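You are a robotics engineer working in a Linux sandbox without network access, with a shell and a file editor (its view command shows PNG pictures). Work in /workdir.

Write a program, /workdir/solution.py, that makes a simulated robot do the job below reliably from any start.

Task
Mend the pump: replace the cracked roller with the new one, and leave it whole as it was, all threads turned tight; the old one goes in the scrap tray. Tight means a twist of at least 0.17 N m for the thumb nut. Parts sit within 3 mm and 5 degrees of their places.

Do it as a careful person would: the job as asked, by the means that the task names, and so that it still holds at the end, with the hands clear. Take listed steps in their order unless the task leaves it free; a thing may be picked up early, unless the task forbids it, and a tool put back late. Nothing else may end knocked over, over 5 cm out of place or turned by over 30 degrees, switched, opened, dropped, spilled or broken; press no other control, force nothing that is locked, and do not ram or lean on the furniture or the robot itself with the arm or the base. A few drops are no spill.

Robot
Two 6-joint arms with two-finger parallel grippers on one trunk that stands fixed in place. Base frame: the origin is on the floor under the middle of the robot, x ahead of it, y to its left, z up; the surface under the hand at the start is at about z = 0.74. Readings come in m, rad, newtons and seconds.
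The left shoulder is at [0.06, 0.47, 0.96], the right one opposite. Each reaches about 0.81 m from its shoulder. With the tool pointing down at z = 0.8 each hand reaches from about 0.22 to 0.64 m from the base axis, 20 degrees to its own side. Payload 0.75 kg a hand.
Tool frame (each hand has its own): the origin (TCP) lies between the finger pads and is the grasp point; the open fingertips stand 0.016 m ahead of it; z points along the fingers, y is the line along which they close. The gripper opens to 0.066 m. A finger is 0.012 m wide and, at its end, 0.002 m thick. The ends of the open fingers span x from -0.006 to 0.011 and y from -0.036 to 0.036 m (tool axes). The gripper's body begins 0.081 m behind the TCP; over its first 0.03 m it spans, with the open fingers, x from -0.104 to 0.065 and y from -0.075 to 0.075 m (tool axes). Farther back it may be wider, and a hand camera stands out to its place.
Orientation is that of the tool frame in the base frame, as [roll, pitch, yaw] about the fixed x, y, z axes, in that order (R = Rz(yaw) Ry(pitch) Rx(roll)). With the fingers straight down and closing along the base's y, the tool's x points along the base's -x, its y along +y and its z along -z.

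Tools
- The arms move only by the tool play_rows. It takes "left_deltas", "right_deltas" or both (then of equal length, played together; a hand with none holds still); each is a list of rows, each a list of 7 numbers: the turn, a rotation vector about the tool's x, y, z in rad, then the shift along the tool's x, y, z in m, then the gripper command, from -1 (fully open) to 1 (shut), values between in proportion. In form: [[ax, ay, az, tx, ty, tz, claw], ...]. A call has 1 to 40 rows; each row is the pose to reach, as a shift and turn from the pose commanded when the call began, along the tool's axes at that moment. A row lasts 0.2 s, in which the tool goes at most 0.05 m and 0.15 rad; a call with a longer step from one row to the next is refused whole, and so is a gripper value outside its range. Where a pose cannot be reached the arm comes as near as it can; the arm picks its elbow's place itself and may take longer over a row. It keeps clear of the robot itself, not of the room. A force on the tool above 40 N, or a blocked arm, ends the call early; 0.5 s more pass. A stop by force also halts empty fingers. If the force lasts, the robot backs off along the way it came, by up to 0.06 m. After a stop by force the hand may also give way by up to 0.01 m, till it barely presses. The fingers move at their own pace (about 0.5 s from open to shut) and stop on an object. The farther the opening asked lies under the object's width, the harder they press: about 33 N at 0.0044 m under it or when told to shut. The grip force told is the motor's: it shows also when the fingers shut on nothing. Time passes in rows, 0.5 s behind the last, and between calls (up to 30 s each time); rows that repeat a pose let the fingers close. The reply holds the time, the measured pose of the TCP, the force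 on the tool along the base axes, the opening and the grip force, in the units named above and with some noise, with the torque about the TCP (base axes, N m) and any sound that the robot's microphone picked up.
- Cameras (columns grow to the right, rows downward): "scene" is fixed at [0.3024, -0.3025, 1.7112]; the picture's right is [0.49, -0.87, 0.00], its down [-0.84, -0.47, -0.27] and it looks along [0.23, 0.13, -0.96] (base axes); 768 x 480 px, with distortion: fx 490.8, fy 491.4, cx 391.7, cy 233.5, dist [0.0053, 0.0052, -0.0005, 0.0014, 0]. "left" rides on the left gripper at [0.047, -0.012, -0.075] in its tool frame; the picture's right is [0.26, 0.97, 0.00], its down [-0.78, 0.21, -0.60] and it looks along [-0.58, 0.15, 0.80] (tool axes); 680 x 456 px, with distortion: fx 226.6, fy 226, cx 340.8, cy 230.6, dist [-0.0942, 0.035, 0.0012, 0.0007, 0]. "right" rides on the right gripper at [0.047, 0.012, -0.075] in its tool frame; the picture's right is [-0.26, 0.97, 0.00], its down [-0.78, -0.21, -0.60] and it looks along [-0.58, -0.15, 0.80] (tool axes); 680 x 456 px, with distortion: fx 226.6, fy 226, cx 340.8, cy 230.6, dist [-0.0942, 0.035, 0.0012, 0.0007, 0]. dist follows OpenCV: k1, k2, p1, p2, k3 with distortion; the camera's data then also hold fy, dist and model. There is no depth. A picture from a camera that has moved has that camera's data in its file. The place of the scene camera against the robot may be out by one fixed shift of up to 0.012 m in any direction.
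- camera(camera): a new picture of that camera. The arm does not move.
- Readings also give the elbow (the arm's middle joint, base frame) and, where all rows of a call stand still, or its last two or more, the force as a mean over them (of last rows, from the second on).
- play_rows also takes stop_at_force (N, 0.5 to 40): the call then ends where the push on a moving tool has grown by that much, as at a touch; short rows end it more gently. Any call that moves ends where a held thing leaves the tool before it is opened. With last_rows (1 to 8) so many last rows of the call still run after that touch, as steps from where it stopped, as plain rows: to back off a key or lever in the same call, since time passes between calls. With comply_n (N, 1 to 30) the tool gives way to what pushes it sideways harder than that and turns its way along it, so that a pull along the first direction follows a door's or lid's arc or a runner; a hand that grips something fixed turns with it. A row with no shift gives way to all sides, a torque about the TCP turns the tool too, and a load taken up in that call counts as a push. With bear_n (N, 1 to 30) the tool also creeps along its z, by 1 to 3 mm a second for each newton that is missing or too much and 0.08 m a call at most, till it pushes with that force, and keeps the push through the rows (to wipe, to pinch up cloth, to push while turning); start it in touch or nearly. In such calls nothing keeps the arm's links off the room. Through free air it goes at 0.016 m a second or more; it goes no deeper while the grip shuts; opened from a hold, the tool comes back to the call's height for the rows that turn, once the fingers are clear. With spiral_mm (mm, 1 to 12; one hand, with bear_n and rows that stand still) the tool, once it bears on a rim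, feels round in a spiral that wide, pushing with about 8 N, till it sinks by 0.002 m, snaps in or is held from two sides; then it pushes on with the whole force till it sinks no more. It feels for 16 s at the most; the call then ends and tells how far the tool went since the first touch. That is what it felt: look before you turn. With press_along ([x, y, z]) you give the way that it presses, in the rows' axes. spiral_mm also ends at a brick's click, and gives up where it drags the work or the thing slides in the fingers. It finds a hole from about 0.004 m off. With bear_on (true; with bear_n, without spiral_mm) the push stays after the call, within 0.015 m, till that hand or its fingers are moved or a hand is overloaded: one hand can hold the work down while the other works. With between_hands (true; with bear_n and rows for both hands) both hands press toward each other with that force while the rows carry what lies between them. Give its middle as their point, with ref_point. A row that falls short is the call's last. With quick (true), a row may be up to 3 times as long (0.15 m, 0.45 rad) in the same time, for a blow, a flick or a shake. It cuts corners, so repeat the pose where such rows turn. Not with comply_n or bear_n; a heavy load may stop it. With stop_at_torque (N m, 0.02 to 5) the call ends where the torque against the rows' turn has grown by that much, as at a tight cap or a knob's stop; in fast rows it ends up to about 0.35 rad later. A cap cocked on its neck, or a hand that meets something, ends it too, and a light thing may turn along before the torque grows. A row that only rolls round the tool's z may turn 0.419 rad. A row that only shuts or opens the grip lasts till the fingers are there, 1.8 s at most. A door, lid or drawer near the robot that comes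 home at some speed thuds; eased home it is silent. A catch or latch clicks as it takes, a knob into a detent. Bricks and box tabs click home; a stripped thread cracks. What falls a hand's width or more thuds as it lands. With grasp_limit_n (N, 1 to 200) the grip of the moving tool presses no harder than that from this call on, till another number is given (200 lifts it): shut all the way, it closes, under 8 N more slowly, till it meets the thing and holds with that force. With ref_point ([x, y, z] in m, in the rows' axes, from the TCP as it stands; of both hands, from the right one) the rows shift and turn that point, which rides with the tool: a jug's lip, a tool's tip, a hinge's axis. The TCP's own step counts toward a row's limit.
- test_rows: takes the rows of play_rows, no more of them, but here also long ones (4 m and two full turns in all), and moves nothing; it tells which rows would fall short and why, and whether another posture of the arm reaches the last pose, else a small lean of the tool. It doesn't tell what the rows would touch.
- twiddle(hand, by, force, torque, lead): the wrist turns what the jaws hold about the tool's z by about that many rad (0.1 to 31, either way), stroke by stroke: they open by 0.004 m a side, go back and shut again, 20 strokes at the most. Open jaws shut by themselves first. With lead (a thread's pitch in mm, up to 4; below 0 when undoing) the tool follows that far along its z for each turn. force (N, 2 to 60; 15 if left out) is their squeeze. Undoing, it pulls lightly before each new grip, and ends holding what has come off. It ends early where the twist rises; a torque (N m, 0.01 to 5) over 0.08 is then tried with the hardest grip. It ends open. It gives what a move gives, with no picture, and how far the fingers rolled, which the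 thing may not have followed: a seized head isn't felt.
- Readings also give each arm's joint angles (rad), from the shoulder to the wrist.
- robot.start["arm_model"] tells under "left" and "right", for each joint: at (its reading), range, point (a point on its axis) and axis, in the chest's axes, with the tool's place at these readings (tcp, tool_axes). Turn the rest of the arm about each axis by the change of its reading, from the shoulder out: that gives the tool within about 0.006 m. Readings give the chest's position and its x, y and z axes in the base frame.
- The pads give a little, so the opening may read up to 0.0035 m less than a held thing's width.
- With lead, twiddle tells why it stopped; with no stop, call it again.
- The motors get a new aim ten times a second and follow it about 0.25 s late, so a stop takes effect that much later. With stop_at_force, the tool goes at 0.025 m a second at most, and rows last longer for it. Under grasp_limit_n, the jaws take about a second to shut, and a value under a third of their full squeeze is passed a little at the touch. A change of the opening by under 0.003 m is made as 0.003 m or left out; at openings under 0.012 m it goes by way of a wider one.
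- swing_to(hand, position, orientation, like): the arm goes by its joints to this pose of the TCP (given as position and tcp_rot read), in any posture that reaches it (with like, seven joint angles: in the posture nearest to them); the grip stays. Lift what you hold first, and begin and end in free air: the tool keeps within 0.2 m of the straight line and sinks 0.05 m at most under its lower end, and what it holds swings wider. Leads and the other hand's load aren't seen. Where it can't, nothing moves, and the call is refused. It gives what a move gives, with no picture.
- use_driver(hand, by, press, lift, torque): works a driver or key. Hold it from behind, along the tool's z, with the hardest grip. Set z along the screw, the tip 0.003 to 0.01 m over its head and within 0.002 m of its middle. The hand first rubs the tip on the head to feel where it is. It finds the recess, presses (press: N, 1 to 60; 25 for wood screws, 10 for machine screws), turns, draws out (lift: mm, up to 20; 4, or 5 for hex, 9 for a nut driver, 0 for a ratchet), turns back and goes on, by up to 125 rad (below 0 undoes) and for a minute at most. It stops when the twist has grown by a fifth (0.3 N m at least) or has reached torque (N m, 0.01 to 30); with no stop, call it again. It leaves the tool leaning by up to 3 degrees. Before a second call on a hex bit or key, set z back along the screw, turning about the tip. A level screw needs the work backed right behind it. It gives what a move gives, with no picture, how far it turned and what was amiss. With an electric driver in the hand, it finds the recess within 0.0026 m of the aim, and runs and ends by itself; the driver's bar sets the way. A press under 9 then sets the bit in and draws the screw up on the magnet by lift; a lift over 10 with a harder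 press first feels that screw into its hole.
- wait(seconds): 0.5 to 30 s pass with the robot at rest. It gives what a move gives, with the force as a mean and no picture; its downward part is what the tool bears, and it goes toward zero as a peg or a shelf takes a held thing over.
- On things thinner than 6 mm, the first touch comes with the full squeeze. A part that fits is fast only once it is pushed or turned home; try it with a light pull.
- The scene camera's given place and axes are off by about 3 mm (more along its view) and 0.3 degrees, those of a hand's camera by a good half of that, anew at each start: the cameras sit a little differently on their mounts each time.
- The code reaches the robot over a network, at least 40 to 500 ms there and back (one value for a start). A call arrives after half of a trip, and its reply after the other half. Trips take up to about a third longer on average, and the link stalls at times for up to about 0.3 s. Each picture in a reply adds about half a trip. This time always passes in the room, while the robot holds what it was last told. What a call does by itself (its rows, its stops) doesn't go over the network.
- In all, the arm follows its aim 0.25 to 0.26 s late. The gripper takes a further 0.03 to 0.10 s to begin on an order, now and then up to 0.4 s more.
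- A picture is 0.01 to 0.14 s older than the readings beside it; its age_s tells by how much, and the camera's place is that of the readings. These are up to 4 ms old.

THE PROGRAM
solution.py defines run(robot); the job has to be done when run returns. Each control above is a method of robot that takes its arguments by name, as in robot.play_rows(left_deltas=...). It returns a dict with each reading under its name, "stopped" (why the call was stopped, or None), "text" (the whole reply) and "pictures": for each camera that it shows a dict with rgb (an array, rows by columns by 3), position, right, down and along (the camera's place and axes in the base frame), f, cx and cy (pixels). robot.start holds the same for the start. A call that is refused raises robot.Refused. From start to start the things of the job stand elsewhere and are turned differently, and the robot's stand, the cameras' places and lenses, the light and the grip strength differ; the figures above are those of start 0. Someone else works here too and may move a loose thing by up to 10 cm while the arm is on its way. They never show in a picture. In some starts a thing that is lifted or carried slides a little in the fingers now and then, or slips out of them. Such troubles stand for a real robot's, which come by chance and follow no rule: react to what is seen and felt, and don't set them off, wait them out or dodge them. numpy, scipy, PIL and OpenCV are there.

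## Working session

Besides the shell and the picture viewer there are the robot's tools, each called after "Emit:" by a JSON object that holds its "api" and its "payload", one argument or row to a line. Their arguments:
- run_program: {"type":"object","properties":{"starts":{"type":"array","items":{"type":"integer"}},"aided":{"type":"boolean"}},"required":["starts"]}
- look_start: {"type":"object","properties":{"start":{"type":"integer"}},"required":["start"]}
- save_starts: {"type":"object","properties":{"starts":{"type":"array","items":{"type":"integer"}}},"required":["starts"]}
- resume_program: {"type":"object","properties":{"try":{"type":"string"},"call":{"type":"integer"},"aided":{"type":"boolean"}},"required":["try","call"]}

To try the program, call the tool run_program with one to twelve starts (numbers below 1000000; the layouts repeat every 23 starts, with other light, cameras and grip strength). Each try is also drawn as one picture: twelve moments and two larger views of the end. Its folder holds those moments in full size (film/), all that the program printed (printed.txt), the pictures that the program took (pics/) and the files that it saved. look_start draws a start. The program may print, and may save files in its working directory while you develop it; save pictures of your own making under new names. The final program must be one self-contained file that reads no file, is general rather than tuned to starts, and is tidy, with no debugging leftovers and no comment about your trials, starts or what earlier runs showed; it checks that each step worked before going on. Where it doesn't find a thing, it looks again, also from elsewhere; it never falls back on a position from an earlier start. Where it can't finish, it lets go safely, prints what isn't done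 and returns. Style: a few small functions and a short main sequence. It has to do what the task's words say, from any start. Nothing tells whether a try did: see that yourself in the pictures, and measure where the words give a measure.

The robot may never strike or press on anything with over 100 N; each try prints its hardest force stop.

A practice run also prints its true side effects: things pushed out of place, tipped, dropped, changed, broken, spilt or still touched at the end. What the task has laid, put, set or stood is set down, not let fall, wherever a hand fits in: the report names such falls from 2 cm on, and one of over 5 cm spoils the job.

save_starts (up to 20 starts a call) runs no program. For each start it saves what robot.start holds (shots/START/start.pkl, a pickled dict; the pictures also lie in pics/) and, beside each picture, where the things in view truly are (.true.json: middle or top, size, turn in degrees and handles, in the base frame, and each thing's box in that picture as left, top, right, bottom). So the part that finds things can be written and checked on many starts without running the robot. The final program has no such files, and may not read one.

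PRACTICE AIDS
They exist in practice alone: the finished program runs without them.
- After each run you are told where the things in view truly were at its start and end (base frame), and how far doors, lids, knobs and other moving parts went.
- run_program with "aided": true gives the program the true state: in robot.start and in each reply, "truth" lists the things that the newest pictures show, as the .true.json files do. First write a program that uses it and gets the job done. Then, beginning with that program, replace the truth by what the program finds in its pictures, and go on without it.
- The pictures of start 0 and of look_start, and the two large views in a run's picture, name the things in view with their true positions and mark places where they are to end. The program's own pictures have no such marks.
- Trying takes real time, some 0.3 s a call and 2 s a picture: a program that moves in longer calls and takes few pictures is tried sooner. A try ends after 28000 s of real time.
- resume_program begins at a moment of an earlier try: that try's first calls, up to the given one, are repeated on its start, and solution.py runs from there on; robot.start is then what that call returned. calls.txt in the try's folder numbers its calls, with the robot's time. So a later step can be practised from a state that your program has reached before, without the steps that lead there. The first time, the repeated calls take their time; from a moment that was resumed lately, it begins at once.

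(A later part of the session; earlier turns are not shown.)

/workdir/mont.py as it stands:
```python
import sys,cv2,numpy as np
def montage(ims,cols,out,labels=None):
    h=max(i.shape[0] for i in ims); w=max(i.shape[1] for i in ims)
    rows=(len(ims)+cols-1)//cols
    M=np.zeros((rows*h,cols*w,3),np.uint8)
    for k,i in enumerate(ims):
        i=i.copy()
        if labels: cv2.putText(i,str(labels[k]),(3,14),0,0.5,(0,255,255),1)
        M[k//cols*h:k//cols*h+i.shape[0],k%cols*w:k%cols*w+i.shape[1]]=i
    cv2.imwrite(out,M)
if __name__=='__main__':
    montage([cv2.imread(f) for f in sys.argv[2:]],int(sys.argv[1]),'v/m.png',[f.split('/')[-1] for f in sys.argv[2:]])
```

View /workdir/v/a.png

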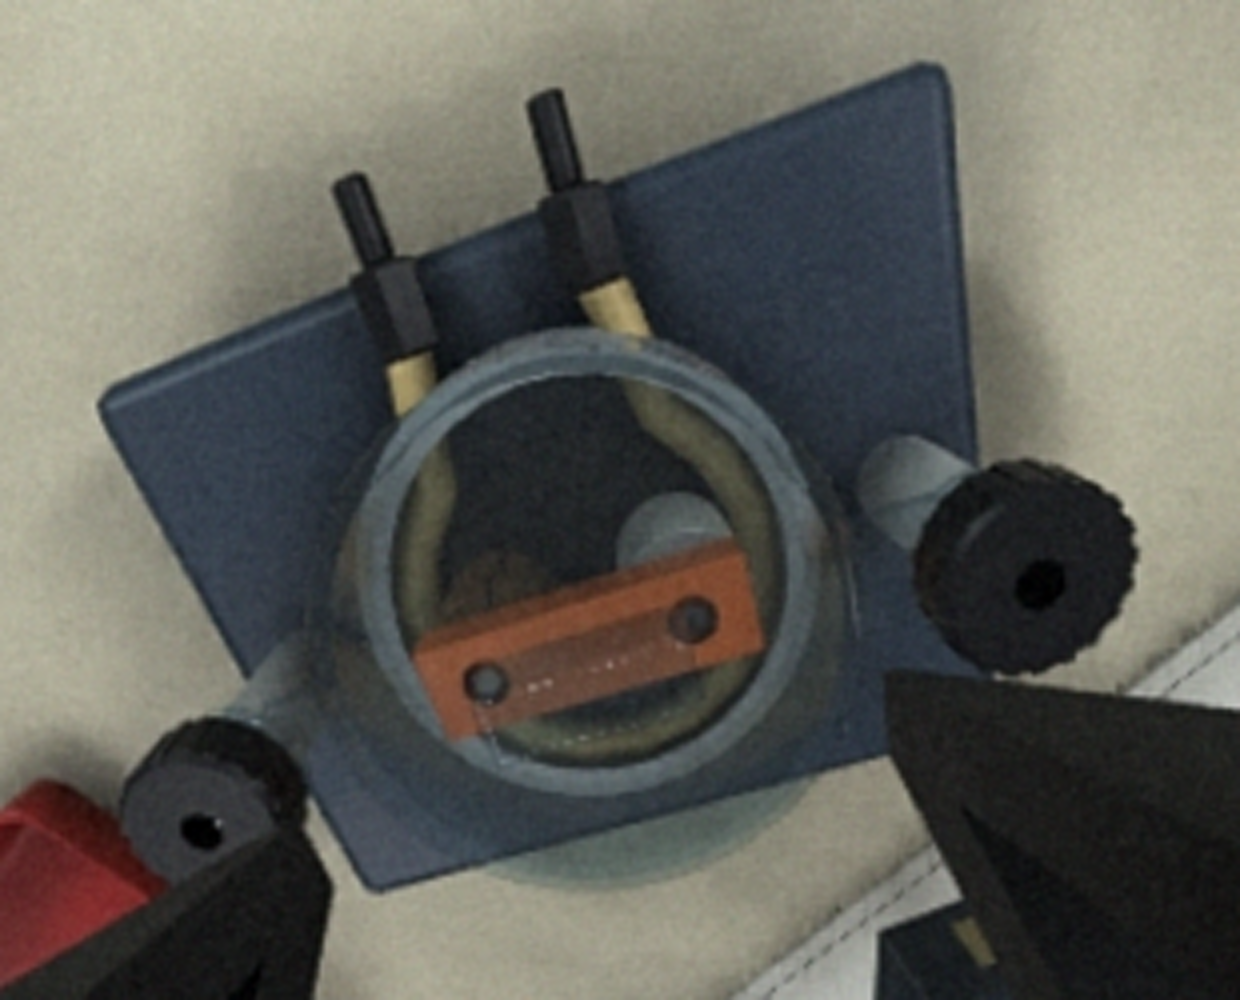

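```bash
cd /workdir; cat > kin0.py <<'EOF'
import numpy as np, pickle
from scipy.spatial.transform import Rotation as Rot
J6=[0,1,3,4,5,6]
def frame(R=None,p=(0,0,0)):
    T=np.eye(4); T[:3,3]=p
    if R is not None: T[:3,:3]=R
    return T
def rot(v): return Rot.from_rotvec(v).as_matrix()
def rv(R): return Rot.from_matrix(R[:3,:3]).as_rotvec()
inv=np.linalg.inv
def down(yaw): return rot([0,0,yaw])@np.diag([-1.,1,-1])
def diff(A,B): return np.r_[A[:3,3]-B[:3,3],rv(A[:3,:3]@B[:3,:3].T)]
class Kin:
    def __init__(s,start,h):
        m=start['arm_model'][h]
        s.at=np.array(m['at'])[J6]; s.pt=np.array(m['point'])[J6]+[0,0,0.96]; s.ax=np.array(m['axis'])[J6]
        s.ax/=np.linalg.norm(s.ax,axis=1)[:,None]
        s.rng=np.array(m['range'])[J6]
        s.T0=frame(Rot.from_matrix(np.array(m['tool_axes']).T).as_matrix(),np.array(m['tcp'])+[0,0,0.96])
    def fk(s,q,jac=False):
        T=np.eye(4); A=[];P=[]
        Rs=rot(s.ax*(q-s.at)[:,None])
        for a,p,R in zip(s.ax,s.pt,Rs):
            A.append(T[:3,:3]@a);P.append(T[:3,:3]@p+T[:3,3])
            T=T@frame(R,p-R@p)
        T=T@s.T0
        if not jac: return T
        return T,np.vstack([np.cross(A,T[:3,3]-np.array(P)).T,np.array(A).T])
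    def ik(s,T,q):
        q=q.copy()
        for i in range(60):
            F,J=s.fk(q,True); e=diff(T,F)
            if np.abs(e).max()<1e-6: break
            dq=np.linalg.solve(J.T@J+1e-6*np.eye(6),J.T@e)
            q=np.clip(q+dq/max(1,np.abs(dq).max()/0.3),s.rng[:,0]+0.02,s.rng[:,1]-0.02)
        return q
def rpose(r,h): return frame(Rot.from_euler('xyz',r[h+'_tcp_rot']).as_matrix(),r[h+'_position'])
def rq(r,h): return np.array(r[h+'_joint angles'])[J6]
EOF
cat > e1.py <<'EOF'
LOG=[]
def run(robot):
    h='right'
    K=Kin(robot.start,h)
    T=frame(down(0),[0.45,-0.15,0.93])
    r=robot.swing_to(hand=h,position=list(T[:3,3]),orientation=list(Rot.from_matrix(T[:3,:3]).as_euler('xyz')))
    print(r['text'])
    st={'T':T,'q':K.ik(T,rq(r,h))}
    def go(qs,tag):
        rows=[]
        for q in qs:
            D=inv(st['T'])@K.fk(q); rows.append([*rv(D),*D[:3,3],-1])
        r=robot.play_rows(**{h+'_deltas':rows})
        st['T']=K.fk(qs[-1]); st['q']=qs[-1]
        LOG.append((tag,qs[-1],{k:v for k,v in r.items() if k!='pictures'}))
        return r
    q0=st['q'].copy()
    go([q0],'0')
    for k in list(range(1,16))+list(range(14,-16,-1))+list(range(-14,1)):
        go([q0+0.004*k],'ramp')
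    go([q0+0.04],'step')
    for i in range(4): go([q0+0.04]*5,'hold')
    go([q0-0.04*np.array([1,1,1,1,-1,1])*0,q0-0.04],'step')
    for i in range(2): go([q0-0.04]*5,'hold')
    r=robot.wait(seconds=20); LOG.append(('wait',st['q'],r))
    go([q0],'back')
    print(robot.test_rows(right_deltas=[[0,0,0,0,0,0,-1]]))
    print(robot.test_rows(right_deltas=[[0,0,0,-0.5,0,0,-1]]))
    pickle.dump((robot.start,LOG),open('log.pkl','wb'))
EOF
cat kin0.py e1.py > solution.py
python3 -c "
from kin0 import *
L=pickle.load(open('runs/003_start0/log.pkl','rb'))
s=pickle.load(open('shots/0/start.pkl','rb'))
for cam,r,p in L:
    for h in ['left','right']:
        K=Kin(s,h); print(h,np.round(diff(K.fk(rq(r,h)),rpose(r,h))*1e3,1),end=' ')
    if cam!='scene':
        c=p['pictures'][cam]; C=frame(np.c_[c['right'],c['down'],c['along']],c['position']); print(np.round((inv(rpose(r,cam))@C)[:3].T.ravel(),4),p['taken'],end='')
    print()
"
```

```text
left [ 0.3  0.2 -0.2  0.9 -0.9  2.4] right [-0.  -0.3 -0.2  0.1  1.1 -0.3] [ 2.562e-01  9.666e-01 -6.000e-04 -7.754e-01  2.051e-01 -5.971e-01
 -5.771e-01  1.535e-01  8.020e-01  4.740e-02 -1.290e-02 -7.540e-02] 
left [ 0.2  0.3 -0.1  0.5  1.1  0.5] right [-0.  -0.3 -0.2  0.1  1.1 -0.3] [ 2.549e-01  9.670e-01  9.000e-04 -7.759e-01  2.051e-01 -5.966e-01
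 -5.771e-01  1.514e-01  8.025e-01  4.730e-02 -1.260e-02 -7.580e-02] 
left [ 0.  -0.2 -0.4  0.2 -0.2  0.1] right [-0.  -0.3 -0.2  0.1  1.1 -0.3] [ 0.2561  0.9667  0.0018 -0.7753  0.2065 -0.5969 -0.5773  0.1515  0.8023
  0.0472 -0.013  -0.0758] 
left [ 0.  -0.2 -0.4  0.2 -0.2  0.1] right [-0.  -0.3 -0.2  0.1  1.1 -0.3] 
left [ 0.1 -0.   0.1 -1.3 -0.6  0.3] right [-0.  -0.3 -0.2  0.1  1.1 -0.3] [ 0.2546  0.967  -0.0031 -0.7774  0.2027 -0.5955 -0.5753  0.154   0.8034
  0.0473 -0.0126 -0.0742] 
left [-0.2 -0.   0.4  0.8  0.6 -0.5] right [-0.  -0.3 -0.1  0.1  1.1 -0.3] [ 2.558e-01  9.667e-01  3.000e-04 -7.757e-01  2.054e-01 -5.967e-01
 -5.769e-01  1.525e-01  8.024e-01  4.750e-02 -1.280e-02 -7.610e-02] 
left [-0.1 -0.2 -0.1 -0.3  0.4 -0. ] right [-0.  -0.3 -0.1  0.1  1.1 -0.3] [ 0.2552  0.9668  0.0013 -0.7754  0.2054 -0.5971 -0.5775  0.1513  0.8022
  0.0474 -0.013  -0.0759] 
left [ 0.5  0.  -0.  -0.4 -0.8 -0.7] right [ 0.2  0.3 -0.2  0.9 -1.   0.9] [-0.2562  0.9666 -0.0028 -0.774  -0.2069 -0.5985 -0.5792 -0.151   0.8011
  0.0461  0.0121 -0.0773] 
left [ 0.5  0.  -0.  -0.4 -0.8 -0.7] right [ 0.1  0.2 -0.  -1.  -1.6 -0.3] [-2.572e-01  9.663e-01  9.000e-04 -7.745e-01 -2.056e-01 -5.983e-01
 -5.780e-01 -1.546e-01  8.013e-01  4.620e-02  1.200e-02 -7.650e-02] 
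left [ 0.5  0.  -0.  -0.4 -0.8 -0.7] right [-0.2  0.   0.3  0.4  0.9 -1.3] [-0.2575  0.9662  0.0013 -0.7749 -0.2057 -0.5976 -0.5772 -0.1549  0.8017
  0.0464  0.0119 -0.0767] 
left [ 0.5  0.  -0.  -0.4 -0.8 -0.7] right [-0.2  0.   0.3  0.4  0.9 -1.3] 
left [ 0.5  0.   0.1 -0.4 -0.8 -0.7] right [ 0.3 -0.  -0.1  0.6 -0.7 -0. ] [-0.2573  0.9663  0.0019 -0.7738 -0.2049 -0.5992 -0.5788 -0.1557  0.8005
  0.0459  0.0123 -0.0735] 
left [ 0.5  0.   0.1 -0.4 -0.8 -0.7] right [ 0.1  0.2  0.1  0.5 -0.1 -0.6] [-0.2572  0.9663  0.0012 -0.7754 -0.2058 -0.5969 -0.5766 -0.1545  0.8023
  0.0463  0.012  -0.0768] 
left [ 0.5  0.   0.1 -0.4 -0.8 -0.7] right [ 0.2 -0.3 -0.5 -1.7  0.1  0.6] [-2.562e-01  9.666e-01 -1.000e-04 -7.747e-01 -2.055e-01 -5.980e-01
 -5.781e-01 -1.531e-01  8.015e-01  4.630e-02  1.190e-02 -7.720e-02] 
```

Emit:
{"api": "run_program", "payload": {
  "starts": [0,1]
}}

```text
start 0: the program ran to its end; ended at 120 s after 74 calls; force stops 0; side effects: none; picture: runs/004_start0/film.png
truly, at the start (base frame, m): dosing pump housing middle [0.529, -0.137, 0.801], turned -117.0 degrees; pump roller middle [0.542, -0.125, 0.82], turned -117.0 degrees; new roller middle [0.587, 0.146, 0.762], turned 110.0 degrees; roller bridge middle [0.534, -0.14, 0.84], turned -117.0 degrees; pump cover middle [0.534, -0.14, 0.841], turned -117.0 degrees; thumb nut middle [0.562, -0.086, 0.86], turned -117.0 degrees; thumb nut middle [0.506, -0.195, 0.86], turned -117.0 degrees; cracked roller middle [0.526, -0.156, 0.82], turned -117.0 degrees; scrap tray top [0.516, -0.374, 0.744], turned -91.0 degrees; doser spares board middle [0.546, 0.141, 0.75], turned -78.0 degrees; scrap tray middle [0.516, -0.374, 0.752], turned -91.0 degrees
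truly, at the end (base frame, m): dosing pump housing middle [0.529, -0.137, 0.801], turned -117.0 degrees; pump roller middle [0.542, -0.125, 0.82], turned -117.0 degrees; new roller middle [0.587, 0.146, 0.762], turned 110.0 degrees; roller bridge middle [0.534, -0.14, 0.84], turned -117.0 degrees; pump cover middle [0.534, -0.14, 0.841], turned -117.0 degrees; thumb nut middle [0.562, -0.086, 0.86], turned -117.0 degrees; thumb nut middle [0.506, -0.195, 0.86], turned -117.0 degrees; cracked roller middle [0.526, -0.156, 0.82], turned -117.0 degrees; scrap tray top [0.516, -0.374, 0.744], turned -91.0 degrees; scrap tray middle [0.516, -0.374, 0.752], turned -91.0 degrees; doser spares board middle [0.546, 0.141, 0.75], turned -78.0 degrees; doser leaflet middle [0.778, -0.152, 0.873], turned -86.0 degrees
clock: 1.9
left_position: [0.3533, 0.0217, 0.9941]
left_tcp_rot: [3.127, -0.012, 3.14]
left_ft_force: [1.5, -3.4, 2.0]
left_moment: [0.08, -0.07, 0.04]
left_opening: 0.066
left_finger_force: 0.1
left_joint angles: [0.99, 0.724, 0.0, 0.684, 0.003, 1.752, 0.988]
left_elbow: [0.193, 0.2671, 1.1449]
right_position: [0.4469, -0.154, 0.9237]
right_tcp_rot: [-3.128, -0.017, 3.14]
right_ft_force: [-11.6, -10.4, 0.1]
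right_moment: [-0.21, 0.27, 0.01]
right_opening: 0.066
right_finger_force: 0.1
right_joint angles: [0.686, 0.56, 0.0, 1.21, 0.0, 1.395, 0.686]
right_elbow: [0.2218, -0.3369, 1.1831]
chest position: [-0.0, -0.0001, 0.9601]
chest axes: [[1.0, 0.0, 0.0], [0.0, 1.0, 0.0], [0.0, 0.0, 1.0]]
{'stopped': None, 'text': 'every row is in reach', 'every row is in reach': '', 'pictures': {}}
{'stopped': None, 'text': 'right hand would fall short: row 1 (row 1: the arm is stretched; short by 0.405 m and 0.0 rad; no clear posture reaches the last pose from here)', 'right hand would fall short': 'row 1 (row 1: the arm is stretched; short by 0.405 m and 0.0 rad; no clear posture reaches the last pose from here)', 'pictures': {}}

start 1: the program ran to its end; ended at 97 s after 74 calls; force stops 0; side effects: none; picture: runs/004_start1/film.png
truly, at the start (base frame, m): dosing pump housing middle [0.429, 0.052, 0.801], turned -135.0 degrees; pump roller middle [0.445, 0.06, 0.82], turned -135.0 degrees; new roller middle [0.603, 0.219, 0.751], turned 87.0 degrees; roller bridge middle [0.433, 0.048, 0.84], turned -135.0 degrees; pump cover middle [0.433, 0.048, 0.841], turned -135.0 degrees; thumb nut middle [0.476, 0.091, 0.86], turned -135.0 degrees; thumb nut middle [0.39, 0.005, 0.86], turned -135.0 degrees; cracked roller middle [0.421, 0.036, 0.82], turned -135.0 degrees; scrap tray top [0.525, -0.239, 0.744], turned -85.0 degrees; scrap tray middle [0.525, -0.239, 0.752], turned -85.0 degrees; doser spares board middle [0.531, 0.244, 0.75], turned -90.0 degrees
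truly, at the end (base frame, m): dosing pump housing middle [0.429, 0.052, 0.801], turned -135.0 degrees; pump roller middle [0.445, 0.06, 0.82], turned -135.0 degrees; new roller middle [0.603, 0.219, 0.751], turned 87.0 degrees; roller bridge middle [0.433, 0.048, 0.84], turned -135.0 degrees; pump cover middle [0.433, 0.048, 0.841], turned -135.0 degrees; thumb nut middle [0.476, 0.091, 0.86], turned -135.0 degrees; thumb nut middle [0.39, 0.005, 0.86], turned -135.0 degrees; cracked roller middle [0.421, 0.036, 0.82], turned -135.0 degrees; scrap tray top [0.525, -0.239, 0.744], turned -85.0 degrees; scrap tray middle [0.525, -0.239, 0.752], turned -85.0 degrees; doser leaflet middle [0.776, 0.082, 0.873], turned -102.0 degrees; doser spares board middle [0.531, 0.244, 0.75], turned -90.0 degrees
clock: 1.3
left_position: [0.2628, 0.1242, 1.0773]
left_tcp_rot: [3.131, -0.009, -3.141]
left_ft_force: [1.3, -2.6, 2.5]
left_moment: [0.07, 0.04, -0.02]
left_opening: 0.0661
left_finger_force: 0.1
left_joint angles: [1.038, 0.155, 0.0, 1.318, 0.003, 1.682, 1.038]
left_elbow: [0.1128, 0.3789, 1.2469]
right_position: [0.4449, -0.1526, 0.9241]
right_tcp_rot: [-3.128, -0.015, -3.14]
right_ft_force: [-11.8, -9.9, -0.4]
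right_moment: [-0.24, 0.3, -0.04]
right_opening: 0.0661
right_finger_force: 0.0
right_joint angles: [0.689, 0.559, 0.0, 1.213, 0.0, 1.395, 0.688]
right_elbow: [0.221, -0.337, 1.1829]
chest position: [-0.0001, 0.0001, 0.9599]
chest axes: [[1.0, 0.0, 0.0], [0.0, 1.0, 0.0], [0.0, 0.0, 1.0]]
{'stopped': None, 'text': 'every row is in reach', 'every row is in reach': '', 'pictures': {}}
{'stopped': None, 'text': 'right hand would fall short: row 1 (row 1: the arm is stretched; short by 0.404 m and 0.0 rad; no clear posture reaches the last pose from here)', 'right hand would fall short': 'row 1 (row 1: the arm is stretched; short by 0.404 m and 0.0 rad; no clear posture reaches the last pose from here)', 'pictures': {}}
```

```bash
cd /workdir; python3 -c "
from kin0 import *
np.set_printoptions(suppress=True,linewidth=200)
for st in [0,1]:
  s,L=pickle.load(open(f'runs/004_start{st}/log.pkl','rb'))
  K=Kin(s,'right');q0=L[0][1]
  for i,(tag,qc,r) in enumerate(L):
    if tag=='ramp' and i%(2 if st==0 else 4): continue
    q=K.ik(rpose(r,'right'),rq(r,'right'))
    T,J=K.fk(q,True)
    tau=J.T@np.r_[r['right_ft_force'],r['right_moment']]
    print(tag,round((qc-q0)[0]*1e3),np.round((q-q0)*1e3).astype(int),np.round((qc-q)*1e3).astype(int),np.round(tau,2))
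"; python3 -c "import matplotlib; print(matplotlib.__version__)"
```

```text
0 0 [-1  3 16 -1  0  0] [  1  -3 -16   1   0   0] [ 0.03  1.34  4.68  0.08  3.47 -0.01]
ramp 8 [ 9 16 13  4 11 10] [-1 -8 -5  4 -3 -2] [-0.11  1.35  5.02 -0.04  3.32  0.01]
ramp 16 [14 24 17 16 16 12] [ 2 -8 -1  0  0  4] [-0.35  0.61  3.   -0.12  2.   -0.01]
ramp 24 [23 27 32 24 17 18] [ 1 -3 -8  0  7  6] [-0.07 -0.83  0.63 -0.14  0.7  -0.03]
ramp 32 [30 36 37 28 28 35] [ 2 -4 -5  4  4 -3] [ 0.02 -0.9   0.49 -0.09  0.59 -0.02]
ramp 40 [38 42 46 36 31 40] [ 2 -2 -6  4  9  0] [-0.14 -1.59 -1.27 -0.17 -0.53 -0.05]
ramp 48 [46 55 52 44 43 46] [ 2 -7 -4  4  5  2] [-0.85  0.33  2.49 -0.48  1.63 -0.07]
ramp 56 [53 60 59 53 50 53] [ 3 -4 -3  3  6  3] [-0.42 -2.03 -1.72 -0.17 -0.45 -0.02]
ramp 56 [55 65 65 57 55 53] [ 1 -9 -9 -1  1  3] [0.2  0.28 2.08 0.05 1.6  0.03]
ramp 48 [50 64 62 51 48 47] [ -2 -16 -14  -3   0   1] [0.25 0.9  1.93 0.12 1.33 0.06]
ramp 40 [41 66 55 39 38 42] [ -1 -26 -15   1   2  -2] [ 0.21  0.8  -0.96  0.18 -0.94  0.02]
ramp 32 [32 66 46 36 35 33] [  0 -34 -14  -4  -3  -1] [0.13 2.23 2.38 0.13 1.02 0.07]
ramp 24 [24 65 34 29 29 20] [  0 -41 -10  -5  -5   4] [0.57 2.65 1.82 0.33 0.34 0.04]
ramp 16 [15 62 32 22 16 13] [  1 -46 -16  -6   0   3] [-0.07  2.87  1.43  0.12  0.03  0.08]
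ramp 8 [10 57 20 10 10 10] [ -2 -49 -12  -2  -2  -2] [ 0.47  2.92  1.46  0.31 -0.08  0.05]
ramp 0 [ 1 51  8  3  5  2] [ -1 -51  -8  -3  -5  -2] [ 0.48  3.51  1.83  0.28 -0.06  0.03]
ramp -8 [-5 41 -1 -8 -6 -7] [ -3 -49  -7   0  -2  -1] [ 0.16  3.26  1.63  0.18 -0.39  0.04]
ramp -16 [-16  29  -5 -10 -14 -16] [  0 -45 -11  -6  -2   0] [ 0.47  1.65 -0.79  0.29 -1.25  0.05]
ramp -24 [-21  25 -18 -20 -19 -19] [ -3 -49  -6  -4  -5  -5] [ 0.28  3.56  1.93  0.21 -0.17  0.03]
ramp -32 [-30  15 -27 -28 -24 -27] [ -2 -47  -5  -4  -8  -5] [-0.13  1.79 -0.56  0.03 -1.13  0.01]
ramp -40 [-40  10 -34 -35 -29 -45] [  0 -50  -6  -5 -11   5] [-0.17  3.2   1.54  0.02 -0.02  0.04]
ramp -48 [-46  -3 -36 -43 -42 -49] [ -2 -45 -12  -5  -6   1] [ 0.49  2.56  0.88  0.2  -0.29  0.  ]
ramp -56 [-53  -7 -48 -56 -48 -55] [ -3 -49  -8   0  -8  -1] [ 0.6   4.03  1.86  0.39 -0.11  0.02]
ramp -56 [-57 -15 -47 -55 -61 -58] [  1 -41  -9  -1   5   2] [ 0.16  1.21 -1.31 -0.07 -1.94 -0.05]
ramp -48 [-51 -14 -42 -51 -55 -54] [  3 -34  -6   3   7   6] [-0.67 -0.11 -2.11 -0.46 -1.95 -0.09]
ramp -40 [-45 -15 -30 -42 -50 -49] [  5 -25 -10   2  10   9] [-0.68 -1.3  -3.87 -0.4  -2.78 -0.02]
ramp -32 [-37 -15 -25 -30 -40 -34] [  5 -17  -7  -2   8   2] [-0.17 -0.43 -0.32 -0.03 -0.31  0.  ]
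ramp -24 [-28 -14 -21 -25 -25 -28] [  4 -10  -3   1   1   4] [ 0.35  0.98  3.59  0.05  2.36 -0.09]
ramp -16 [-18  -7 -19 -19 -20 -19] [ 2 -9  3  3  4  3] [-0.33 -2.23 -1.81 -0.22 -0.68 -0.05]
ramp -8 [-12   1  -7  -9  -8 -16] [ 4 -9 -1  1  0  8] [-0.17  0.54  2.49 -0.11  1.6  -0.01]
ramp 0 [-4  9 -3 -3 -4 -8] [ 4 -9  3  3  4  8] [ 0.09 -2.12 -1.33 -0.05 -0.24 -0.02]
step 40 [39 45 42 40 39 38] [ 1 -5 -2  0  1  2] [-0.07 -0.51  1.78 -0.1   1.49  0.  ]
hold 40 [39 47 43 39 42 38] [ 1 -7 -3  1 -2  2] [-0.4   0.15  3.   -0.26  2.16 -0.05]
hold 40 [39 47 43 39 42 38] [ 1 -7 -3  1 -2  2] [-0.29  0.74  3.39 -0.25  2.18 -0.03]
hold 40 [39 47 43 39 42 38] [ 1 -7 -3  1 -2  2] [-0.5   0.74  3.3  -0.32  2.12 -0.05]
hold 40 [39 47 43 39 42 38] [ 1 -7 -3  1 -2  2] [-0.25  0.64  3.06 -0.21  1.97 -0.01]
step -40 [-44   0 -17 -38 -40 -41] [  4 -40 -23  -2   0   1] [ 0.48  1.81 -1.16  0.27 -1.61  0.05]
hold -40 [-44  -6 -17 -38 -50 -43] [  4 -34 -23  -2  10   3] [ 0.47 -0.66 -4.84  0.16 -3.57  0.02]
hold -40 [-44  -6 -17 -38 -50 -43] [  4 -34 -23  -2  10   3] [ 0.31 -0.62 -4.91  0.09 -3.65  0.03]
wait -40 [-44  -6 -17 -38 -50 -43] [  4 -34 -23  -2  10   3] [ 0.36 -0.36 -4.44  0.15 -3.39  0.05]
back 0 [-5  8  0 -4 -8 -3] [ 5 -8  0  4  8  3] [-0.18 -0.88  0.67 -0.17  0.76 -0.05]
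0 0 [ 3  4 17 -1 -2  1] [ -3  -4 -17   1   2  -1] [0.33 0.91 4.34 0.08 3.46 0.03]
ramp 16 [13 22 20 12 12 14] [ 3 -6 -4  4  4  2] [-0.26 -1.96 -2.4  -0.19 -0.98 -0.04]
ramp 32 [29 35 37 31 24 26] [ 3 -3 -5  1  8  6] [ 0.04 -1.88 -1.55 -0.06 -0.53 -0.03]
ramp 48 [45 54 52 45 41 46] [ 3 -6 -4  3  7  2] [-0.46 -2.28 -1.74 -0.24 -0.34 -0.01]
ramp 56 [57 67 64 57 54 53] [ -1 -11  -8  -1   2   3] [ 0.36 -0.53 -0.16  0.08  0.37 -0.03]
ramp 40 [43 68 50 44 39 43] [ -3 -28 -10  -4   1  -3] [ 0.1   0.32 -1.08  0.16 -0.8   0.05]
ramp 24 [26 68 33 29 30 24] [ -2 -44  -9  -5  -6   0] [ 0.14  2.2   0.73  0.16 -0.31  0.04]
ramp 8 [11 55 21 11 11  9] [ -3 -47 -13  -3  -3  -1] [ 0.13  3.14  1.51  0.17 -0.2   0.05]
ramp -8 [ -7  39   4  -2  -5 -11] [ -1 -47 -12  -6  -3   3] [ 0.12  2.91  1.51  0.21 -0.07  0.07]
ramp -24 [-22  18  -7 -20 -26 -20] [ -2 -42 -17  -4   2  -4] [-0.    2.4   0.23  0.13 -0.82  0.07]
ramp -40 [-38   8 -31 -37 -35 -35] [ -2 -48  -9  -3  -5  -5] [0.42 3.24 1.87 0.34 0.01 0.05]
ramp -56 [-52 -10 -45 -56 -54 -52] [ -4 -46 -11   0  -2  -4] [ 0.47  2.36  0.45  0.32 -0.6   0.03]
ramp -48 [-52 -15 -44 -49 -53 -53] [  4 -33  -4   1   5   5] [-0.06 -0.42 -3.09 -0.2  -2.71 -0.05]
ramp -32 [-37 -15 -31 -29 -35 -44] [  5 -17  -1  -3   3  12] [ 0.19 -0.8  -1.4  -0.1  -0.93 -0.06]
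ramp -16 [-18 -12  -7 -20 -22 -21] [ 2 -4 -9  4  6  5] [-0.28 -1.7  -1.27 -0.22 -0.21 -0.01]
ramp 0 [-5  7  3  0 -3 -4] [ 5 -7 -3  0  3  4] [-0.06 -2.12 -2.14 -0.11 -0.67 -0.05]
step 40 [38 41 47 35 26 39] [ 2 -1 -7  5 14  1] [-0.11 -2.3  -1.92 -0.16 -0.69 -0.05]
hold 40 [39 45 46 38 33 40] [ 1 -5 -6  2  7  0] [-0.1  -0.83 -0.07 -0.14  0.16 -0.01]
hold 40 [39 45 46 38 33 40] [ 1 -5 -6  2  7  0] [-0.08 -0.61  0.3  -0.11  0.37  0.01]
hold 40 [39 45 46 38 33 40] [ 1 -5 -6  2  7  0] [-0.08 -1.11 -0.08 -0.16  0.27 -0.01]
hold 40 [39 45 46 38 33 40] [ 1 -5 -6  2  7  0] [-0.13 -1.22 -0.2  -0.14  0.24  0.01]
step -40 [-38   7 -29 -34 -28 -33] [ -2 -47 -11  -6 -12  -7] [-0.22  3.1   1.64  0.02  0.14  0.  ]
hold -40 [-38   6 -29 -38 -33 -35] [ -2 -46 -11  -2  -7  -5] [-0.01  2.25  0.4   0.14 -0.5   0.07]
hold -40 [-38   6 -29 -38 -33 -35] [ -2 -46 -11  -2  -7  -5] [ 0.15  2.64  1.    0.19 -0.19  0.05]
wait -40 [-38   6 -30 -38 -32 -35] [ -2 -46 -10  -2  -8  -5] [ 0.48  2.38  0.6   0.33 -0.39  0.03]
back 0 [-3  7 -2 -4 -4 -5] [ 3 -7  2  4  4  5] [ 0.16 -2.49 -2.28 -0.14 -0.94 -0.08]Traceback (most recent call last):
  File "<string>", line 1, in <module>
    import matplotlib; print(matplotlib.__version__)
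    ^^^^^^^^^^^^^^^^^
ModuleNotFoundError: No module named 'matplotlib'
```

```bash
cd /workdir; python3 - <<'EOF'
s=open('e1.py').read()
a=s.index("    go([q0],'0')"); b=s.index("    pickle.dump")
s=s[:a]+"""    go([q0]*3,'0')
    for k in list(range(1,21)):
        go([q0+0.001*k]*4,'fine')
    for k in list(range(1,13)):
        go([q0+0.02+0.004*k]*4,'mid')
    q1=st['q'].copy()
    for k in list(range(1,13)):
        go([q1+0.003*k*np.eye(6)[0]]*4,'waist')
    q1=st['q'].copy()
    for k in list(range(1,7)):
        go([q1+0.1*k*np.eye(6)[5]]*4,'roll')
    for k in range(8):
        q1=st['q'].copy()
        go([q1+0.001*i for i in range(1,16)]+[q1+0.015]*3,'slow')
"""+s[b:]
open('e2.py','w').write(s)
EOF
cat kin0.py e2.py > solution.py
```

```text
(no output)
```

Emit:
{"api": "run_program", "payload": {
  "starts": [1]
}}

```text
start 1: the program ran to its end; ended at 117 s after 60 calls; force stops 0; side effects: none; picture: runs/005_start1/film.png
truly, at the start (base frame, m): dosing pump housing middle [0.429, 0.052, 0.801], turned -135.0 degrees; pump roller middle [0.445, 0.06, 0.82], turned -135.0 degrees; new roller middle [0.603, 0.219, 0.751], turned 87.0 degrees; roller bridge middle [0.433, 0.048, 0.84], turned -135.0 degrees; pump cover middle [0.433, 0.048, 0.841], turned -135.0 degrees; thumb nut middle [0.476, 0.091, 0.86], turned -135.0 degrees; thumb nut middle [0.39, 0.005, 0.86], turned -135.0 degrees; cracked roller middle [0.421, 0.036, 0.82], turned -135.0 degrees; scrap tray top [0.525, -0.239, 0.744], turned -85.0 degrees; scrap tray middle [0.525, -0.239, 0.752], turned -85.0 degrees; doser spares board middle [0.531, 0.244, 0.75], turned -90.0 degrees
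truly, at the end (base frame, m): dosing pump housing middle [0.429, 0.052, 0.801], turned -135.0 degrees; pump roller middle [0.445, 0.06, 0.82], turned -135.0 degrees; new roller middle [0.603, 0.219, 0.751], turned 87.0 degrees; roller bridge middle [0.433, 0.048, 0.84], turned -135.0 degrees; pump cover middle [0.433, 0.048, 0.841], turned -135.0 degrees; thumb nut middle [0.476, 0.091, 0.86], turned -135.0 degrees; thumb nut middle [0.39, 0.005, 0.86], turned -135.0 degrees; cracked roller middle [0.421, 0.036, 0.82], turned -135.0 degrees; scrap tray top [0.525, -0.239, 0.744], turned -85.0 degrees; scrap tray middle [0.525, -0.239, 0.752], turned -85.0 degrees; doser spares board middle [0.531, 0.244, 0.75], turned -90.0 degrees
clock: 1.3
left_position: [0.2628, 0.1242, 1.0773]
left_tcp_rot: [3.131, -0.009, -3.141]
left_ft_force: [1.3, -2.6, 2.5]
left_moment: [0.07, 0.04, -0.02]
left_opening: 0.0661
left_finger_force: 0.1
left_joint angles: [1.038, 0.155, 0.0, 1.318, 0.003, 1.682, 1.038]
left_elbow: [0.1128, 0.3789, 1.2469]
right_position: [0.4449, -0.1526, 0.9241]
right_tcp_rot: [-3.128, -0.015, -3.14]
right_ft_force: [-11.8, -9.9, -0.4]
right_moment: [-0.24, 0.3, -0.04]
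right_opening: 0.0661
right_finger_force: 0.0
right_joint angles: [0.689, 0.559, 0.0, 1.213, 0.0, 1.395, 0.688]
right_elbow: [0.221, -0.337, 1.1829]
chest position: [-0.0001, 0.0001, 0.9599]
chest axes: [[1.0, 0.0, 0.0], [0.0, 1.0, 0.0], [0.0, 0.0, 1.0]]
```

```bash
cd /workdir; python3 -c "
from kin0 import *
np.set_printoptions(suppress=True,linewidth=200)
for st in [1]:
  s,L=pickle.load(open(f'runs/005_start{st}/log.pkl','rb'))
  K=Kin(s,'right');q0=L[0][1]
  for i,(tag,qc,r) in enumerate(L):
    q=K.ik(rpose(r,'right'),rq(r,'right'))
    print(tag,round((qc-q0)[0]*1e3),np.round((q-q0)*1e3).astype(int),np.round((qc-q)*1e3).astype(int),np.round(diff(rpose(r,'right'),K.fk(qc))[:3]*1e3,1),r['right_ft_force'])
"
```

```text
0 0 [ 3  4 17 -1 -2  1] [ -3  -4 -17   1   2  -1] [-4.  -1.9 -7.3] [-12.3, -9.2, 0.1]
fine 1 [ 3 11  8 -1  4  1] [ -2 -10  -7   2  -3   0] [-2.5 -1.4 -7. ] [-13.4, -10.6, -2.6]
fine 2 [ 3 11  8 -1  4  1] [-1 -9 -6  3 -2  1] [-1.7 -1.7 -6.2] [-9.3, -9.0, -1.2]
fine 3 [ 3 11  8 -1  4  1] [ 0 -8 -5  4 -1  2] [-0.8 -1.9 -5.4] [-2.2, -3.4, 2.1]
fine 4 [ 3 10 12 -1  1  1] [ 1 -6 -8  5  3  3] [-0.2 -2.2 -5.4] [6.0, 4.2, 4.3]
fine 5 [ 5 10 13 -1  0  1] [ 0 -5 -8  6  5  4] [-0.1 -1.9 -4.9] [-3.3, -4.0, 2.0]
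fine 6 [ 4 13 13  6  3  1] [ 2 -7 -7  0  3  5] [-0.4 -1.9 -5.3] [-9.0, -8.4, -1.3]
fine 7 [ 4 13 13  6  3  1] [ 3 -6 -6  1  4  6] [ 0.5 -2.1 -4.6] [-1.7, -1.3, 2.2]
fine 8 [ 5 13 17  5  2  8] [ 3 -5 -9  3  6  0] [ 0.1 -2.5 -5.2] [1.4, 0.4, 3.5]
fine 9 [ 5 14 16 11  7  8] [ 4 -5 -7 -2  2  1] [-0.2 -2.2 -4.6] [-2.7, -3.1, 1.2]
fine 10 [ 5 14 17 11  6  8] [ 5 -4 -7 -1  4  2] [ 0.6 -2.6 -4.1] [-4.7, -3.9, 1.1]
fine 11 [ 7 20 15 10 12  9] [ 4 -9 -4  1 -1  2] [ 0.1 -2.6 -5.6] [-8.9, -7.1, -1.2]
fine 12 [ 9 20 16 10 11 10] [ 3 -8 -4  2  1  2] [ 0.5 -2.4 -4.8] [-2.6, -3.6, 1.3]
fine 13 [11 19 19  9 10 12] [ 2 -6 -6  4  3  1] [ 0.2 -2.3 -4.9] [4.6, 2.4, 4.0]
fine 14 [10 19 20 15 11 12] [ 4 -5 -6 -1  3  2] [ 0.4 -2.  -4.1] [-2.4, -2.8, 1.6]
fine 15 [11 19 21 15  9 13] [ 4 -4 -6  0  6  2] [ 1.  -2.1 -3.6] [-0.1, -1.6, 3.0]
fine 16 [13 25 19 15 15 13] [ 3 -9 -3  1  1  3] [ 0.4 -2.  -5.2] [-6.7, -6.8, 0.8]
fine 17 [14 24 21 15 13 14] [ 3 -7 -4  2  4  3] [ 0.7 -1.9 -4.6] [3.7, 2.4, 4.7]
fine 18 [15 24 25 16 12 15] [ 3 -6 -7  2  6  3] [ 0.6 -2.1 -4.7] [3.6, 1.9, 4.7]
fine 19 [15 24 24 19 14 16] [ 4 -5 -5  0  5  3] [ 0.7 -1.7 -3.8] [-1.9, -2.3, 2.2]
fine 20 [17 29 23 19 19 16] [ 3 -9 -3  1  1  4] [ 0.4 -2.  -5.3] [-4.8, -4.6, 1.1]
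mid 24 [23 29 30 19 19 21] [ 1 -5 -6  5  5  3] [ 0.4 -1.7 -4.1] [3.0, 2.5, 4.1]
mid 28 [26 36 29 24 28 21] [ 2 -8 -1  4  0  7] [ 0.6 -2.  -4.3] [-4.2, -4.9, 2.0]
mid 32 [29 38 34 33 26 28] [ 3 -6 -2 -1  6  4] [ 0.8 -0.7 -3.8] [1.4, 0.2, 2.4]
mid 36 [33 41 39 36 33 30] [ 3 -5 -3  0  3  6] [ 0.7 -1.4 -3.2] [-0.5, -2.2, 1.5]
mid 40 [36 44 43 40 35 31] [ 4 -4 -3  0  5  9] [ 1.5 -1.4 -2.7] [1.7, 0.8, 4.6]
mid 44 [42 49 49 45 39 42] [ 2 -5 -5 -1  5  2] [ 0.2 -1.2 -4.1] [-4.4, -3.3, 0.2]
mid 48 [44 55 49 48 43 44] [ 4 -7 -1  0  5  4] [ 1.4 -1.3 -3.6] [1.4, 0.6, 2.7]
mid 52 [48 58 52 51 47 44] [ 4 -6  0  1  5  8] [ 1.9 -1.4 -3.1] [2.8, 0.9, 3.9]
mid 56 [53 59 61 54 48 55] [ 3 -3 -5  2  8  1] [ 1.4 -1.6 -3.2] [1.4, 0.6, 3.3]
mid 60 [59 65 63 58 53 59] [ 1 -5 -3  2  7  1] [ 0.7 -0.8 -3.5] [1.5, 0.1, 2.6]
mid 64 [60 66 71 62 56 57] [ 4 -2 -7  2  8  7] [ 1.2 -2.1 -3.1] [1.8, 2.3, 4.0]
mid 68 [65 72 76 66 62 59] [ 3 -4 -8  2  6  9] [ 0.3 -2.4 -3.9] [-0.6, -0.9, 3.8]
waist 71 [68 72 74 65 64 62] [ 3 -4 -6  3  4  6] [ 0.4 -2.6 -3.7] [1.0, 0.9, 4.0]
waist 74 [70 72 75 66 64 65] [ 4 -4 -7  2  4  3] [ 0.4 -2.6 -3.7] [2.2, 1.1, 2.8]
waist 77 [73 73 74 66 64 67] [ 4 -5 -6  2  4  1] [ 0.6 -2.6 -3.9] [1.9, 1.1, 4.2]
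waist 80 [73 72 77 71 63 66] [ 7 -4 -9 -3  5  2] [ 0.4 -3.1 -4.4] [-5.9, -7.5, 1.1]
waist 83 [78 74 75 70 65 66] [ 5 -6 -7 -2  3  2] [ 0.1 -2.8 -4.6] [-8.6, -8.8, 0.0]
waist 86 [83 75 76 67 68 64] [ 3 -7 -8  1  0  4] [-0.9 -3.3 -5.4] [-10.6, -11.5, 0.5]
waist 89 [87 76 74 67 70 68] [ 2 -8 -6  1 -2  0] [-1.1 -3.  -5.4] [-11.4, -12.4, -0.7]
waist 92 [88 76 74 67 70 68] [ 4 -8 -6  1 -2  0] [-0.5 -3.5 -5.4] [-6.3, -7.7, 1.6]
waist 95 [91 78 71 68 73 69] [  4 -10  -3   0  -5  -1] [-0.7 -3.  -5.2] [-7.2, -6.6, 0.3]
waist 98 [95 79 70 67 74 70] [  3 -11  -2   1  -6  -2] [-0.9 -2.9 -5.4] [-4.7, -6.8, 1.3]
waist 101 [97 78 71 68 72 68] [  4 -10  -3   0  -4   0] [-0.6 -3.1 -5.4] [-6.9, -7.3, -0.4]
waist 104 [104  78  72  64  70  69] [  0 -10  -4   4  -2  -1] [-1.2 -2.3 -5.6] [1.9, 0.5, 3.2]
roll 104 [104  78  71  67  69 163] [  0 -10  -3   1  -1   5] [-1.2 -1.4 -5.4] [-8.6, -8.8, 0.1]
roll 104 [104  80  69  68  72 265] [  0 -12  -1   0  -4   3] [-1.3 -1.4 -5.4] [2.6, 2.7, 2.8]
roll 104 [104  79  70  69  70 358] [  0 -11  -2  -1  -2  10] [-1.3 -1.3 -5.4] [-4.8, -4.7, 0.6]
roll 104 [104  79  70  67  70 456] [  0 -11  -2   1  -2  12] [-1.3 -1.4 -5.4] [-2.5, -1.3, 1.1]
roll 104 [104  79  69  68  71 568] [  0 -11  -1   0  -3   0] [-1.3 -1.4 -5.4] [-4.0, -4.1, 1.8]
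roll 104 [104  78  70  67  70 662] [  0 -10  -2   1  -2   6] [-1.3 -1.4 -5.4] [-3.1, -2.4, 1.3]
slow 119 [116  87  88  81  75 676] [ 3 -4 -5  2  8  7] [ 1.2 -1.6 -3.6] [2.6, 3.5, 3.5]
slow 134 [133 102 103  94  90 693] [ 1 -4 -5  4  8  5] [ 0.8 -1.2 -3.5] [2.3, 1.3, 3.9]
slow 149 [146 117 116 111 106 707] [ 3 -4 -3  2  7  6] [ 1.3 -1.1 -2.9] [2.6, 2.0, 3.4]
slow 164 [161 132 129 125 121 720] [ 3 -4 -1  3  7  8] [ 1.7 -1.  -2.8] [2.8, 0.7, 3.2]
slow 179 [174 147 146 141 136 739] [ 5 -4 -3  2  7  4] [ 1.6 -1.6 -3. ] [-0.9, -2.3, 2.5]
slow 194 [192 163 160 156 153 757] [ 2 -5 -2  2  5  1] [ 0.7 -1.  -2.7] [0.5, -1.0, 2.0]
slow 209 [204 178 175 172 165 766] [ 5 -5 -2  1  8  7] [ 2.  -1.4 -3. ] [2.5, 1.8, 1.7]
slow 224 [224 194 190 184 182 785] [ 0 -6 -2  4  6  3] [ 0.4 -0.9 -3.3] [-0.4, -1.9, 2.1]
```

```bash
cd /workdir; cat > e3.py <<'EOF'
LOG=[]
def run(robot):
    T={o['name']:o for o in robot.start['truth']}
    c=np.array(T['pump cover']['centre']); c[2]=0
    rng=np.random.default_rng(1)
    def swing(h,T):
        return robot.swing_to(hand=h,position=list(T[:3,3]),orientation=list(Rot.from_matrix(T[:3,:3]).as_euler('xyz')))
    park={'left':frame(down(-0.6),[0.3,0.35,1.0]),'right':frame(down(0.6),[0.3,-0.35,1.0])}
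    for h in park: r=swing(h,park[h])
    LOG.append(('scene',r,robot.camera(camera='scene')))
    for h in park:
        K=Kin(robot.start,h)
        st={'T':park[h],'q':K.ik(park[h],rq(r,h))}
        def go(T,g=-1):
            q=K.ik(T,st['q'])
            if np.abs(diff(T,K.fk(q))).max()>1e-3 or q[2]<0.15: return None
            D=inv(st['T'])@T; w=rv(D); d=D[:3,3]
            n=int(max(np.linalg.norm(d)/0.025,np.linalg.norm(w)/0.13))+1
            rows=[[*(w*min(k/n,1)),*(d*min(k/n,1)),g] for k in range(1,n+4)]
            r=robot.play_rows(**{h+'_deltas':rows}); st['T']=T; st['q']=q
            if r['stopped'] or 'reach' in r['text']: print(r['text'])
            return r
        u=c-K.pt[1]; u[2]=0; D=np.linalg.norm(u); u/=D; az=np.arctan2(u[1],u[0]); t=np.array([-u[1],u[0],0])
        for back,z,lean,roll in [(0,0.93,0,0),(0,0.91,0,-0.8),(0,0.91,0,-1.6),(0,0.93,0,-2.6),(0,0.91,0.1,0),(0,0.91,0,0.8),(0,0.93,0,1.6),(0,0.91,0,2.6),(-0.04,0.92,0.3,0.3),(0.06,0.91,0,0),(0.12,0.93,0,0),(0.13,0.86,0,0),(0.13,0.82,0.1,0),(0.13,0.85,0.6,0),(0.12,0.92,0.6,0),(0.05,0.96,0.2,0),(0.08,1.02,0,0)]:
            r2=go(frame(rot(-t*lean)@down(az+roll),c-back*u+[0,0,z]))
            if r2 is not None: LOG.append((h,r2,robot.camera(camera=h)))
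        r=swing(h,park[h])
    pickle.dump((robot.start,LOG),open('log.pkl','wb'))
    print([o for l in LOG for o in l[2]['truth'] if 'leaf' in o['name']][:1])
EOF
cat kin0.py e3.py > solution.py
```

```text
(no output)
```

Emit:
{"api": "run_program", "payload": {
  "starts": [19,4,10],
  "aided": true
}}

```text
start 19: the program ran to its end; ended at 102 s after 73 calls; force stops 0; side effects: none; picture: runs/006_start19/film.png
truly, at the start (base frame, m): dosing pump housing middle [0.355, -0.016, 0.801], turned -140.0 degrees; pump roller middle [0.372, -0.01, 0.82], turned -140.0 degrees; new roller middle [0.578, 0.222, 0.762], turned 91.0 degrees; roller bridge middle [0.359, -0.021, 0.84], turned -140.0 degrees; pump cover middle [0.359, -0.021, 0.841], turned -140.0 degrees; thumb nut middle [0.406, 0.018, 0.86], turned -140.0 degrees; thumb nut middle [0.312, -0.06, 0.86], turned -140.0 degrees; cracked roller middle [0.345, -0.032, 0.82], turned -140.0 degrees; scrap tray top [0.549, -0.264, 0.744], turned -88.0 degrees; doser spares board middle [0.53, 0.239, 0.75], turned -78.0 degrees; scrap tray middle [0.549, -0.264, 0.752], turned -88.0 degrees
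truly, at the end (base frame, m): dosing pump housing middle [0.355, -0.016, 0.801], turned -140.0 degrees; pump roller middle [0.372, -0.01, 0.82], turned -140.0 degrees; new roller middle [0.578, 0.222, 0.762], turned 91.0 degrees; roller bridge middle [0.359, -0.021, 0.84], turned -140.0 degrees; pump cover middle [0.359, -0.021, 0.841], turned -140.0 degrees; thumb nut middle [0.406, 0.018, 0.86], turned -140.0 degrees; thumb nut middle [0.312, -0.06, 0.86], turned -140.0 degrees; cracked roller middle [0.345, -0.032, 0.82], turned -140.0 degrees; scrap tray top [0.549, -0.264, 0.744], turned -88.0 degrees; doser spares board middle [0.53, 0.239, 0.75], turned -78.0 degrees; scrap tray middle [0.549, -0.264, 0.752], turned -88.0 degrees
[{'name': 'doser leaflet', 'centre': [0.769, 0.116, 0.873], 'size': [0.42, 0.193, 0.265], 'yaw': -106.0, 'tilt': 0, 'foot_top_z': [0.74, 1.005]}]

start 4: the program ran to its end; ended at 70 s after 45 calls; force stops 0; side effects: none; picture: runs/006_start4/film.png
truly, at the start (base frame, m): dosing pump housing middle [0.455, -0.143, 0.801], turned -126.0 degrees; pump roller middle [0.47, -0.132, 0.82], turned -126.0 degrees; new roller middle [0.636, 0.119, 0.751], turned -94.0 degrees; roller bridge middle [0.46, -0.146, 0.84], turned -126.0 degrees; pump cover middle [0.46, -0.146, 0.841], turned -126.0 degrees; thumb nut middle [0.496, -0.097, 0.86], turned -126.0 degrees; thumb nut middle [0.425, -0.196, 0.86], turned -126.0 degrees; cracked roller middle [0.45, -0.16, 0.82], turned -126.0 degrees; scrap tray top [0.629, -0.381, 0.744], turned -110.0 degrees; doser spares board middle [0.568, 0.155, 0.75], turned -93.0 degrees
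truly, at the end (base frame, m): dosing pump housing middle [0.455, -0.143, 0.801], turned -126.0 degrees; pump roller middle [0.47, -0.132, 0.82], turned -126.0 degrees; new roller middle [0.636, 0.119, 0.751], turned -94.0 degrees; roller bridge middle [0.46, -0.146, 0.84], turned -126.0 degrees; pump cover middle [0.46, -0.146, 0.841], turned -126.0 degrees; thumb nut middle [0.496, -0.097, 0.86], turned -126.0 degrees; thumb nut middle [0.425, -0.196, 0.86], turned -126.0 degrees; cracked roller middle [0.45, -0.16, 0.82], turned -126.0 degrees; scrap tray top [0.629, -0.381, 0.744], turned -110.0 degrees; scrap tray middle [0.629, -0.381, 0.752], turned -110.0 degrees; doser spares board middle [0.568, 0.155, 0.75], turned -93.0 degrees
[{'name': 'doser leaflet', 'centre': [0.817, -0.023, 0.873], 'size': [0.42, 0.193, 0.265], 'yaw': -79.0, 'tilt': 0, 'foot_top_z': [0.74, 1.005]}]

start 10: the program ran to its end; ended at 71 s after 53 calls; force stops 0; side effects: none; picture: runs/006_start10/film.png
truly, at the start (base frame, m): dosing pump housing middle [0.417, 0.053, 0.801], turned -144.0 degrees; pump roller middle [0.434, 0.059, 0.82], turned -144.0 degrees; new roller middle [0.553, 0.267, 0.762], turned 52.0 degrees; roller bridge middle [0.421, 0.048, 0.84], turned -144.0 degrees; pump cover middle [0.421, 0.048, 0.841], turned -144.0 degrees; thumb nut middle [0.47, 0.085, 0.86], turned -144.0 degrees; thumb nut middle [0.371, 0.012, 0.86], turned -144.0 degrees; cracked roller middle [0.407, 0.038, 0.82], turned -144.0 degrees; scrap tray top [0.497, -0.267, 0.744], turned -87.0 degrees; scrap tray middle [0.497, -0.267, 0.752], turned -87.0 degrees; doser spares board middle [0.501, 0.236, 0.75], turned -108.0 degrees
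truly, at the end (base frame, m): dosing pump housing middle [0.417, 0.053, 0.801], turned -144.0 degrees; pump roller middle [0.434, 0.059, 0.82], turned -144.0 degrees; new roller middle [0.553, 0.267, 0.762], turned 52.0 degrees; roller bridge middle [0.421, 0.048, 0.84], turned -144.0 degrees; pump cover middle [0.421, 0.048, 0.841], turned -144.0 degrees; thumb nut middle [0.47, 0.085, 0.86], turned -144.0 degrees; thumb nut middle [0.371, 0.012, 0.86], turned -144.0 degrees; cracked roller middle [0.407, 0.038, 0.82], turned -144.0 degrees; scrap tray top [0.497, -0.267, 0.744], turned -87.0 degrees; scrap tray middle [0.497, -0.267, 0.752], turned -87.0 degrees; doser spares board middle [0.501, 0.236, 0.75], turned -108.0 degrees
[{'name': 'doser leaflet', 'centre': [0.776, 0.064, 0.873], 'size': [0.42, 0.193, 0.265], 'yaw': -100.0, 'tilt': 0, 'foot_top_z': [0.74, 1.005]}]
```

```bash
cd /workdir; python3 -c "
from kin0 import *
from mont import *
s,L=pickle.load(open('runs/006_start4/log.pkl','rb'))
ims=[cv2.resize(p['pictures'][c]['rgb'][...,::-1],(408,274),interpolation=cv2.INTER_AREA) for c,r,p in L]
montage(ims,4,'v/m.png',list(range(len(ims))))
"
```

```text
(no output)
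```

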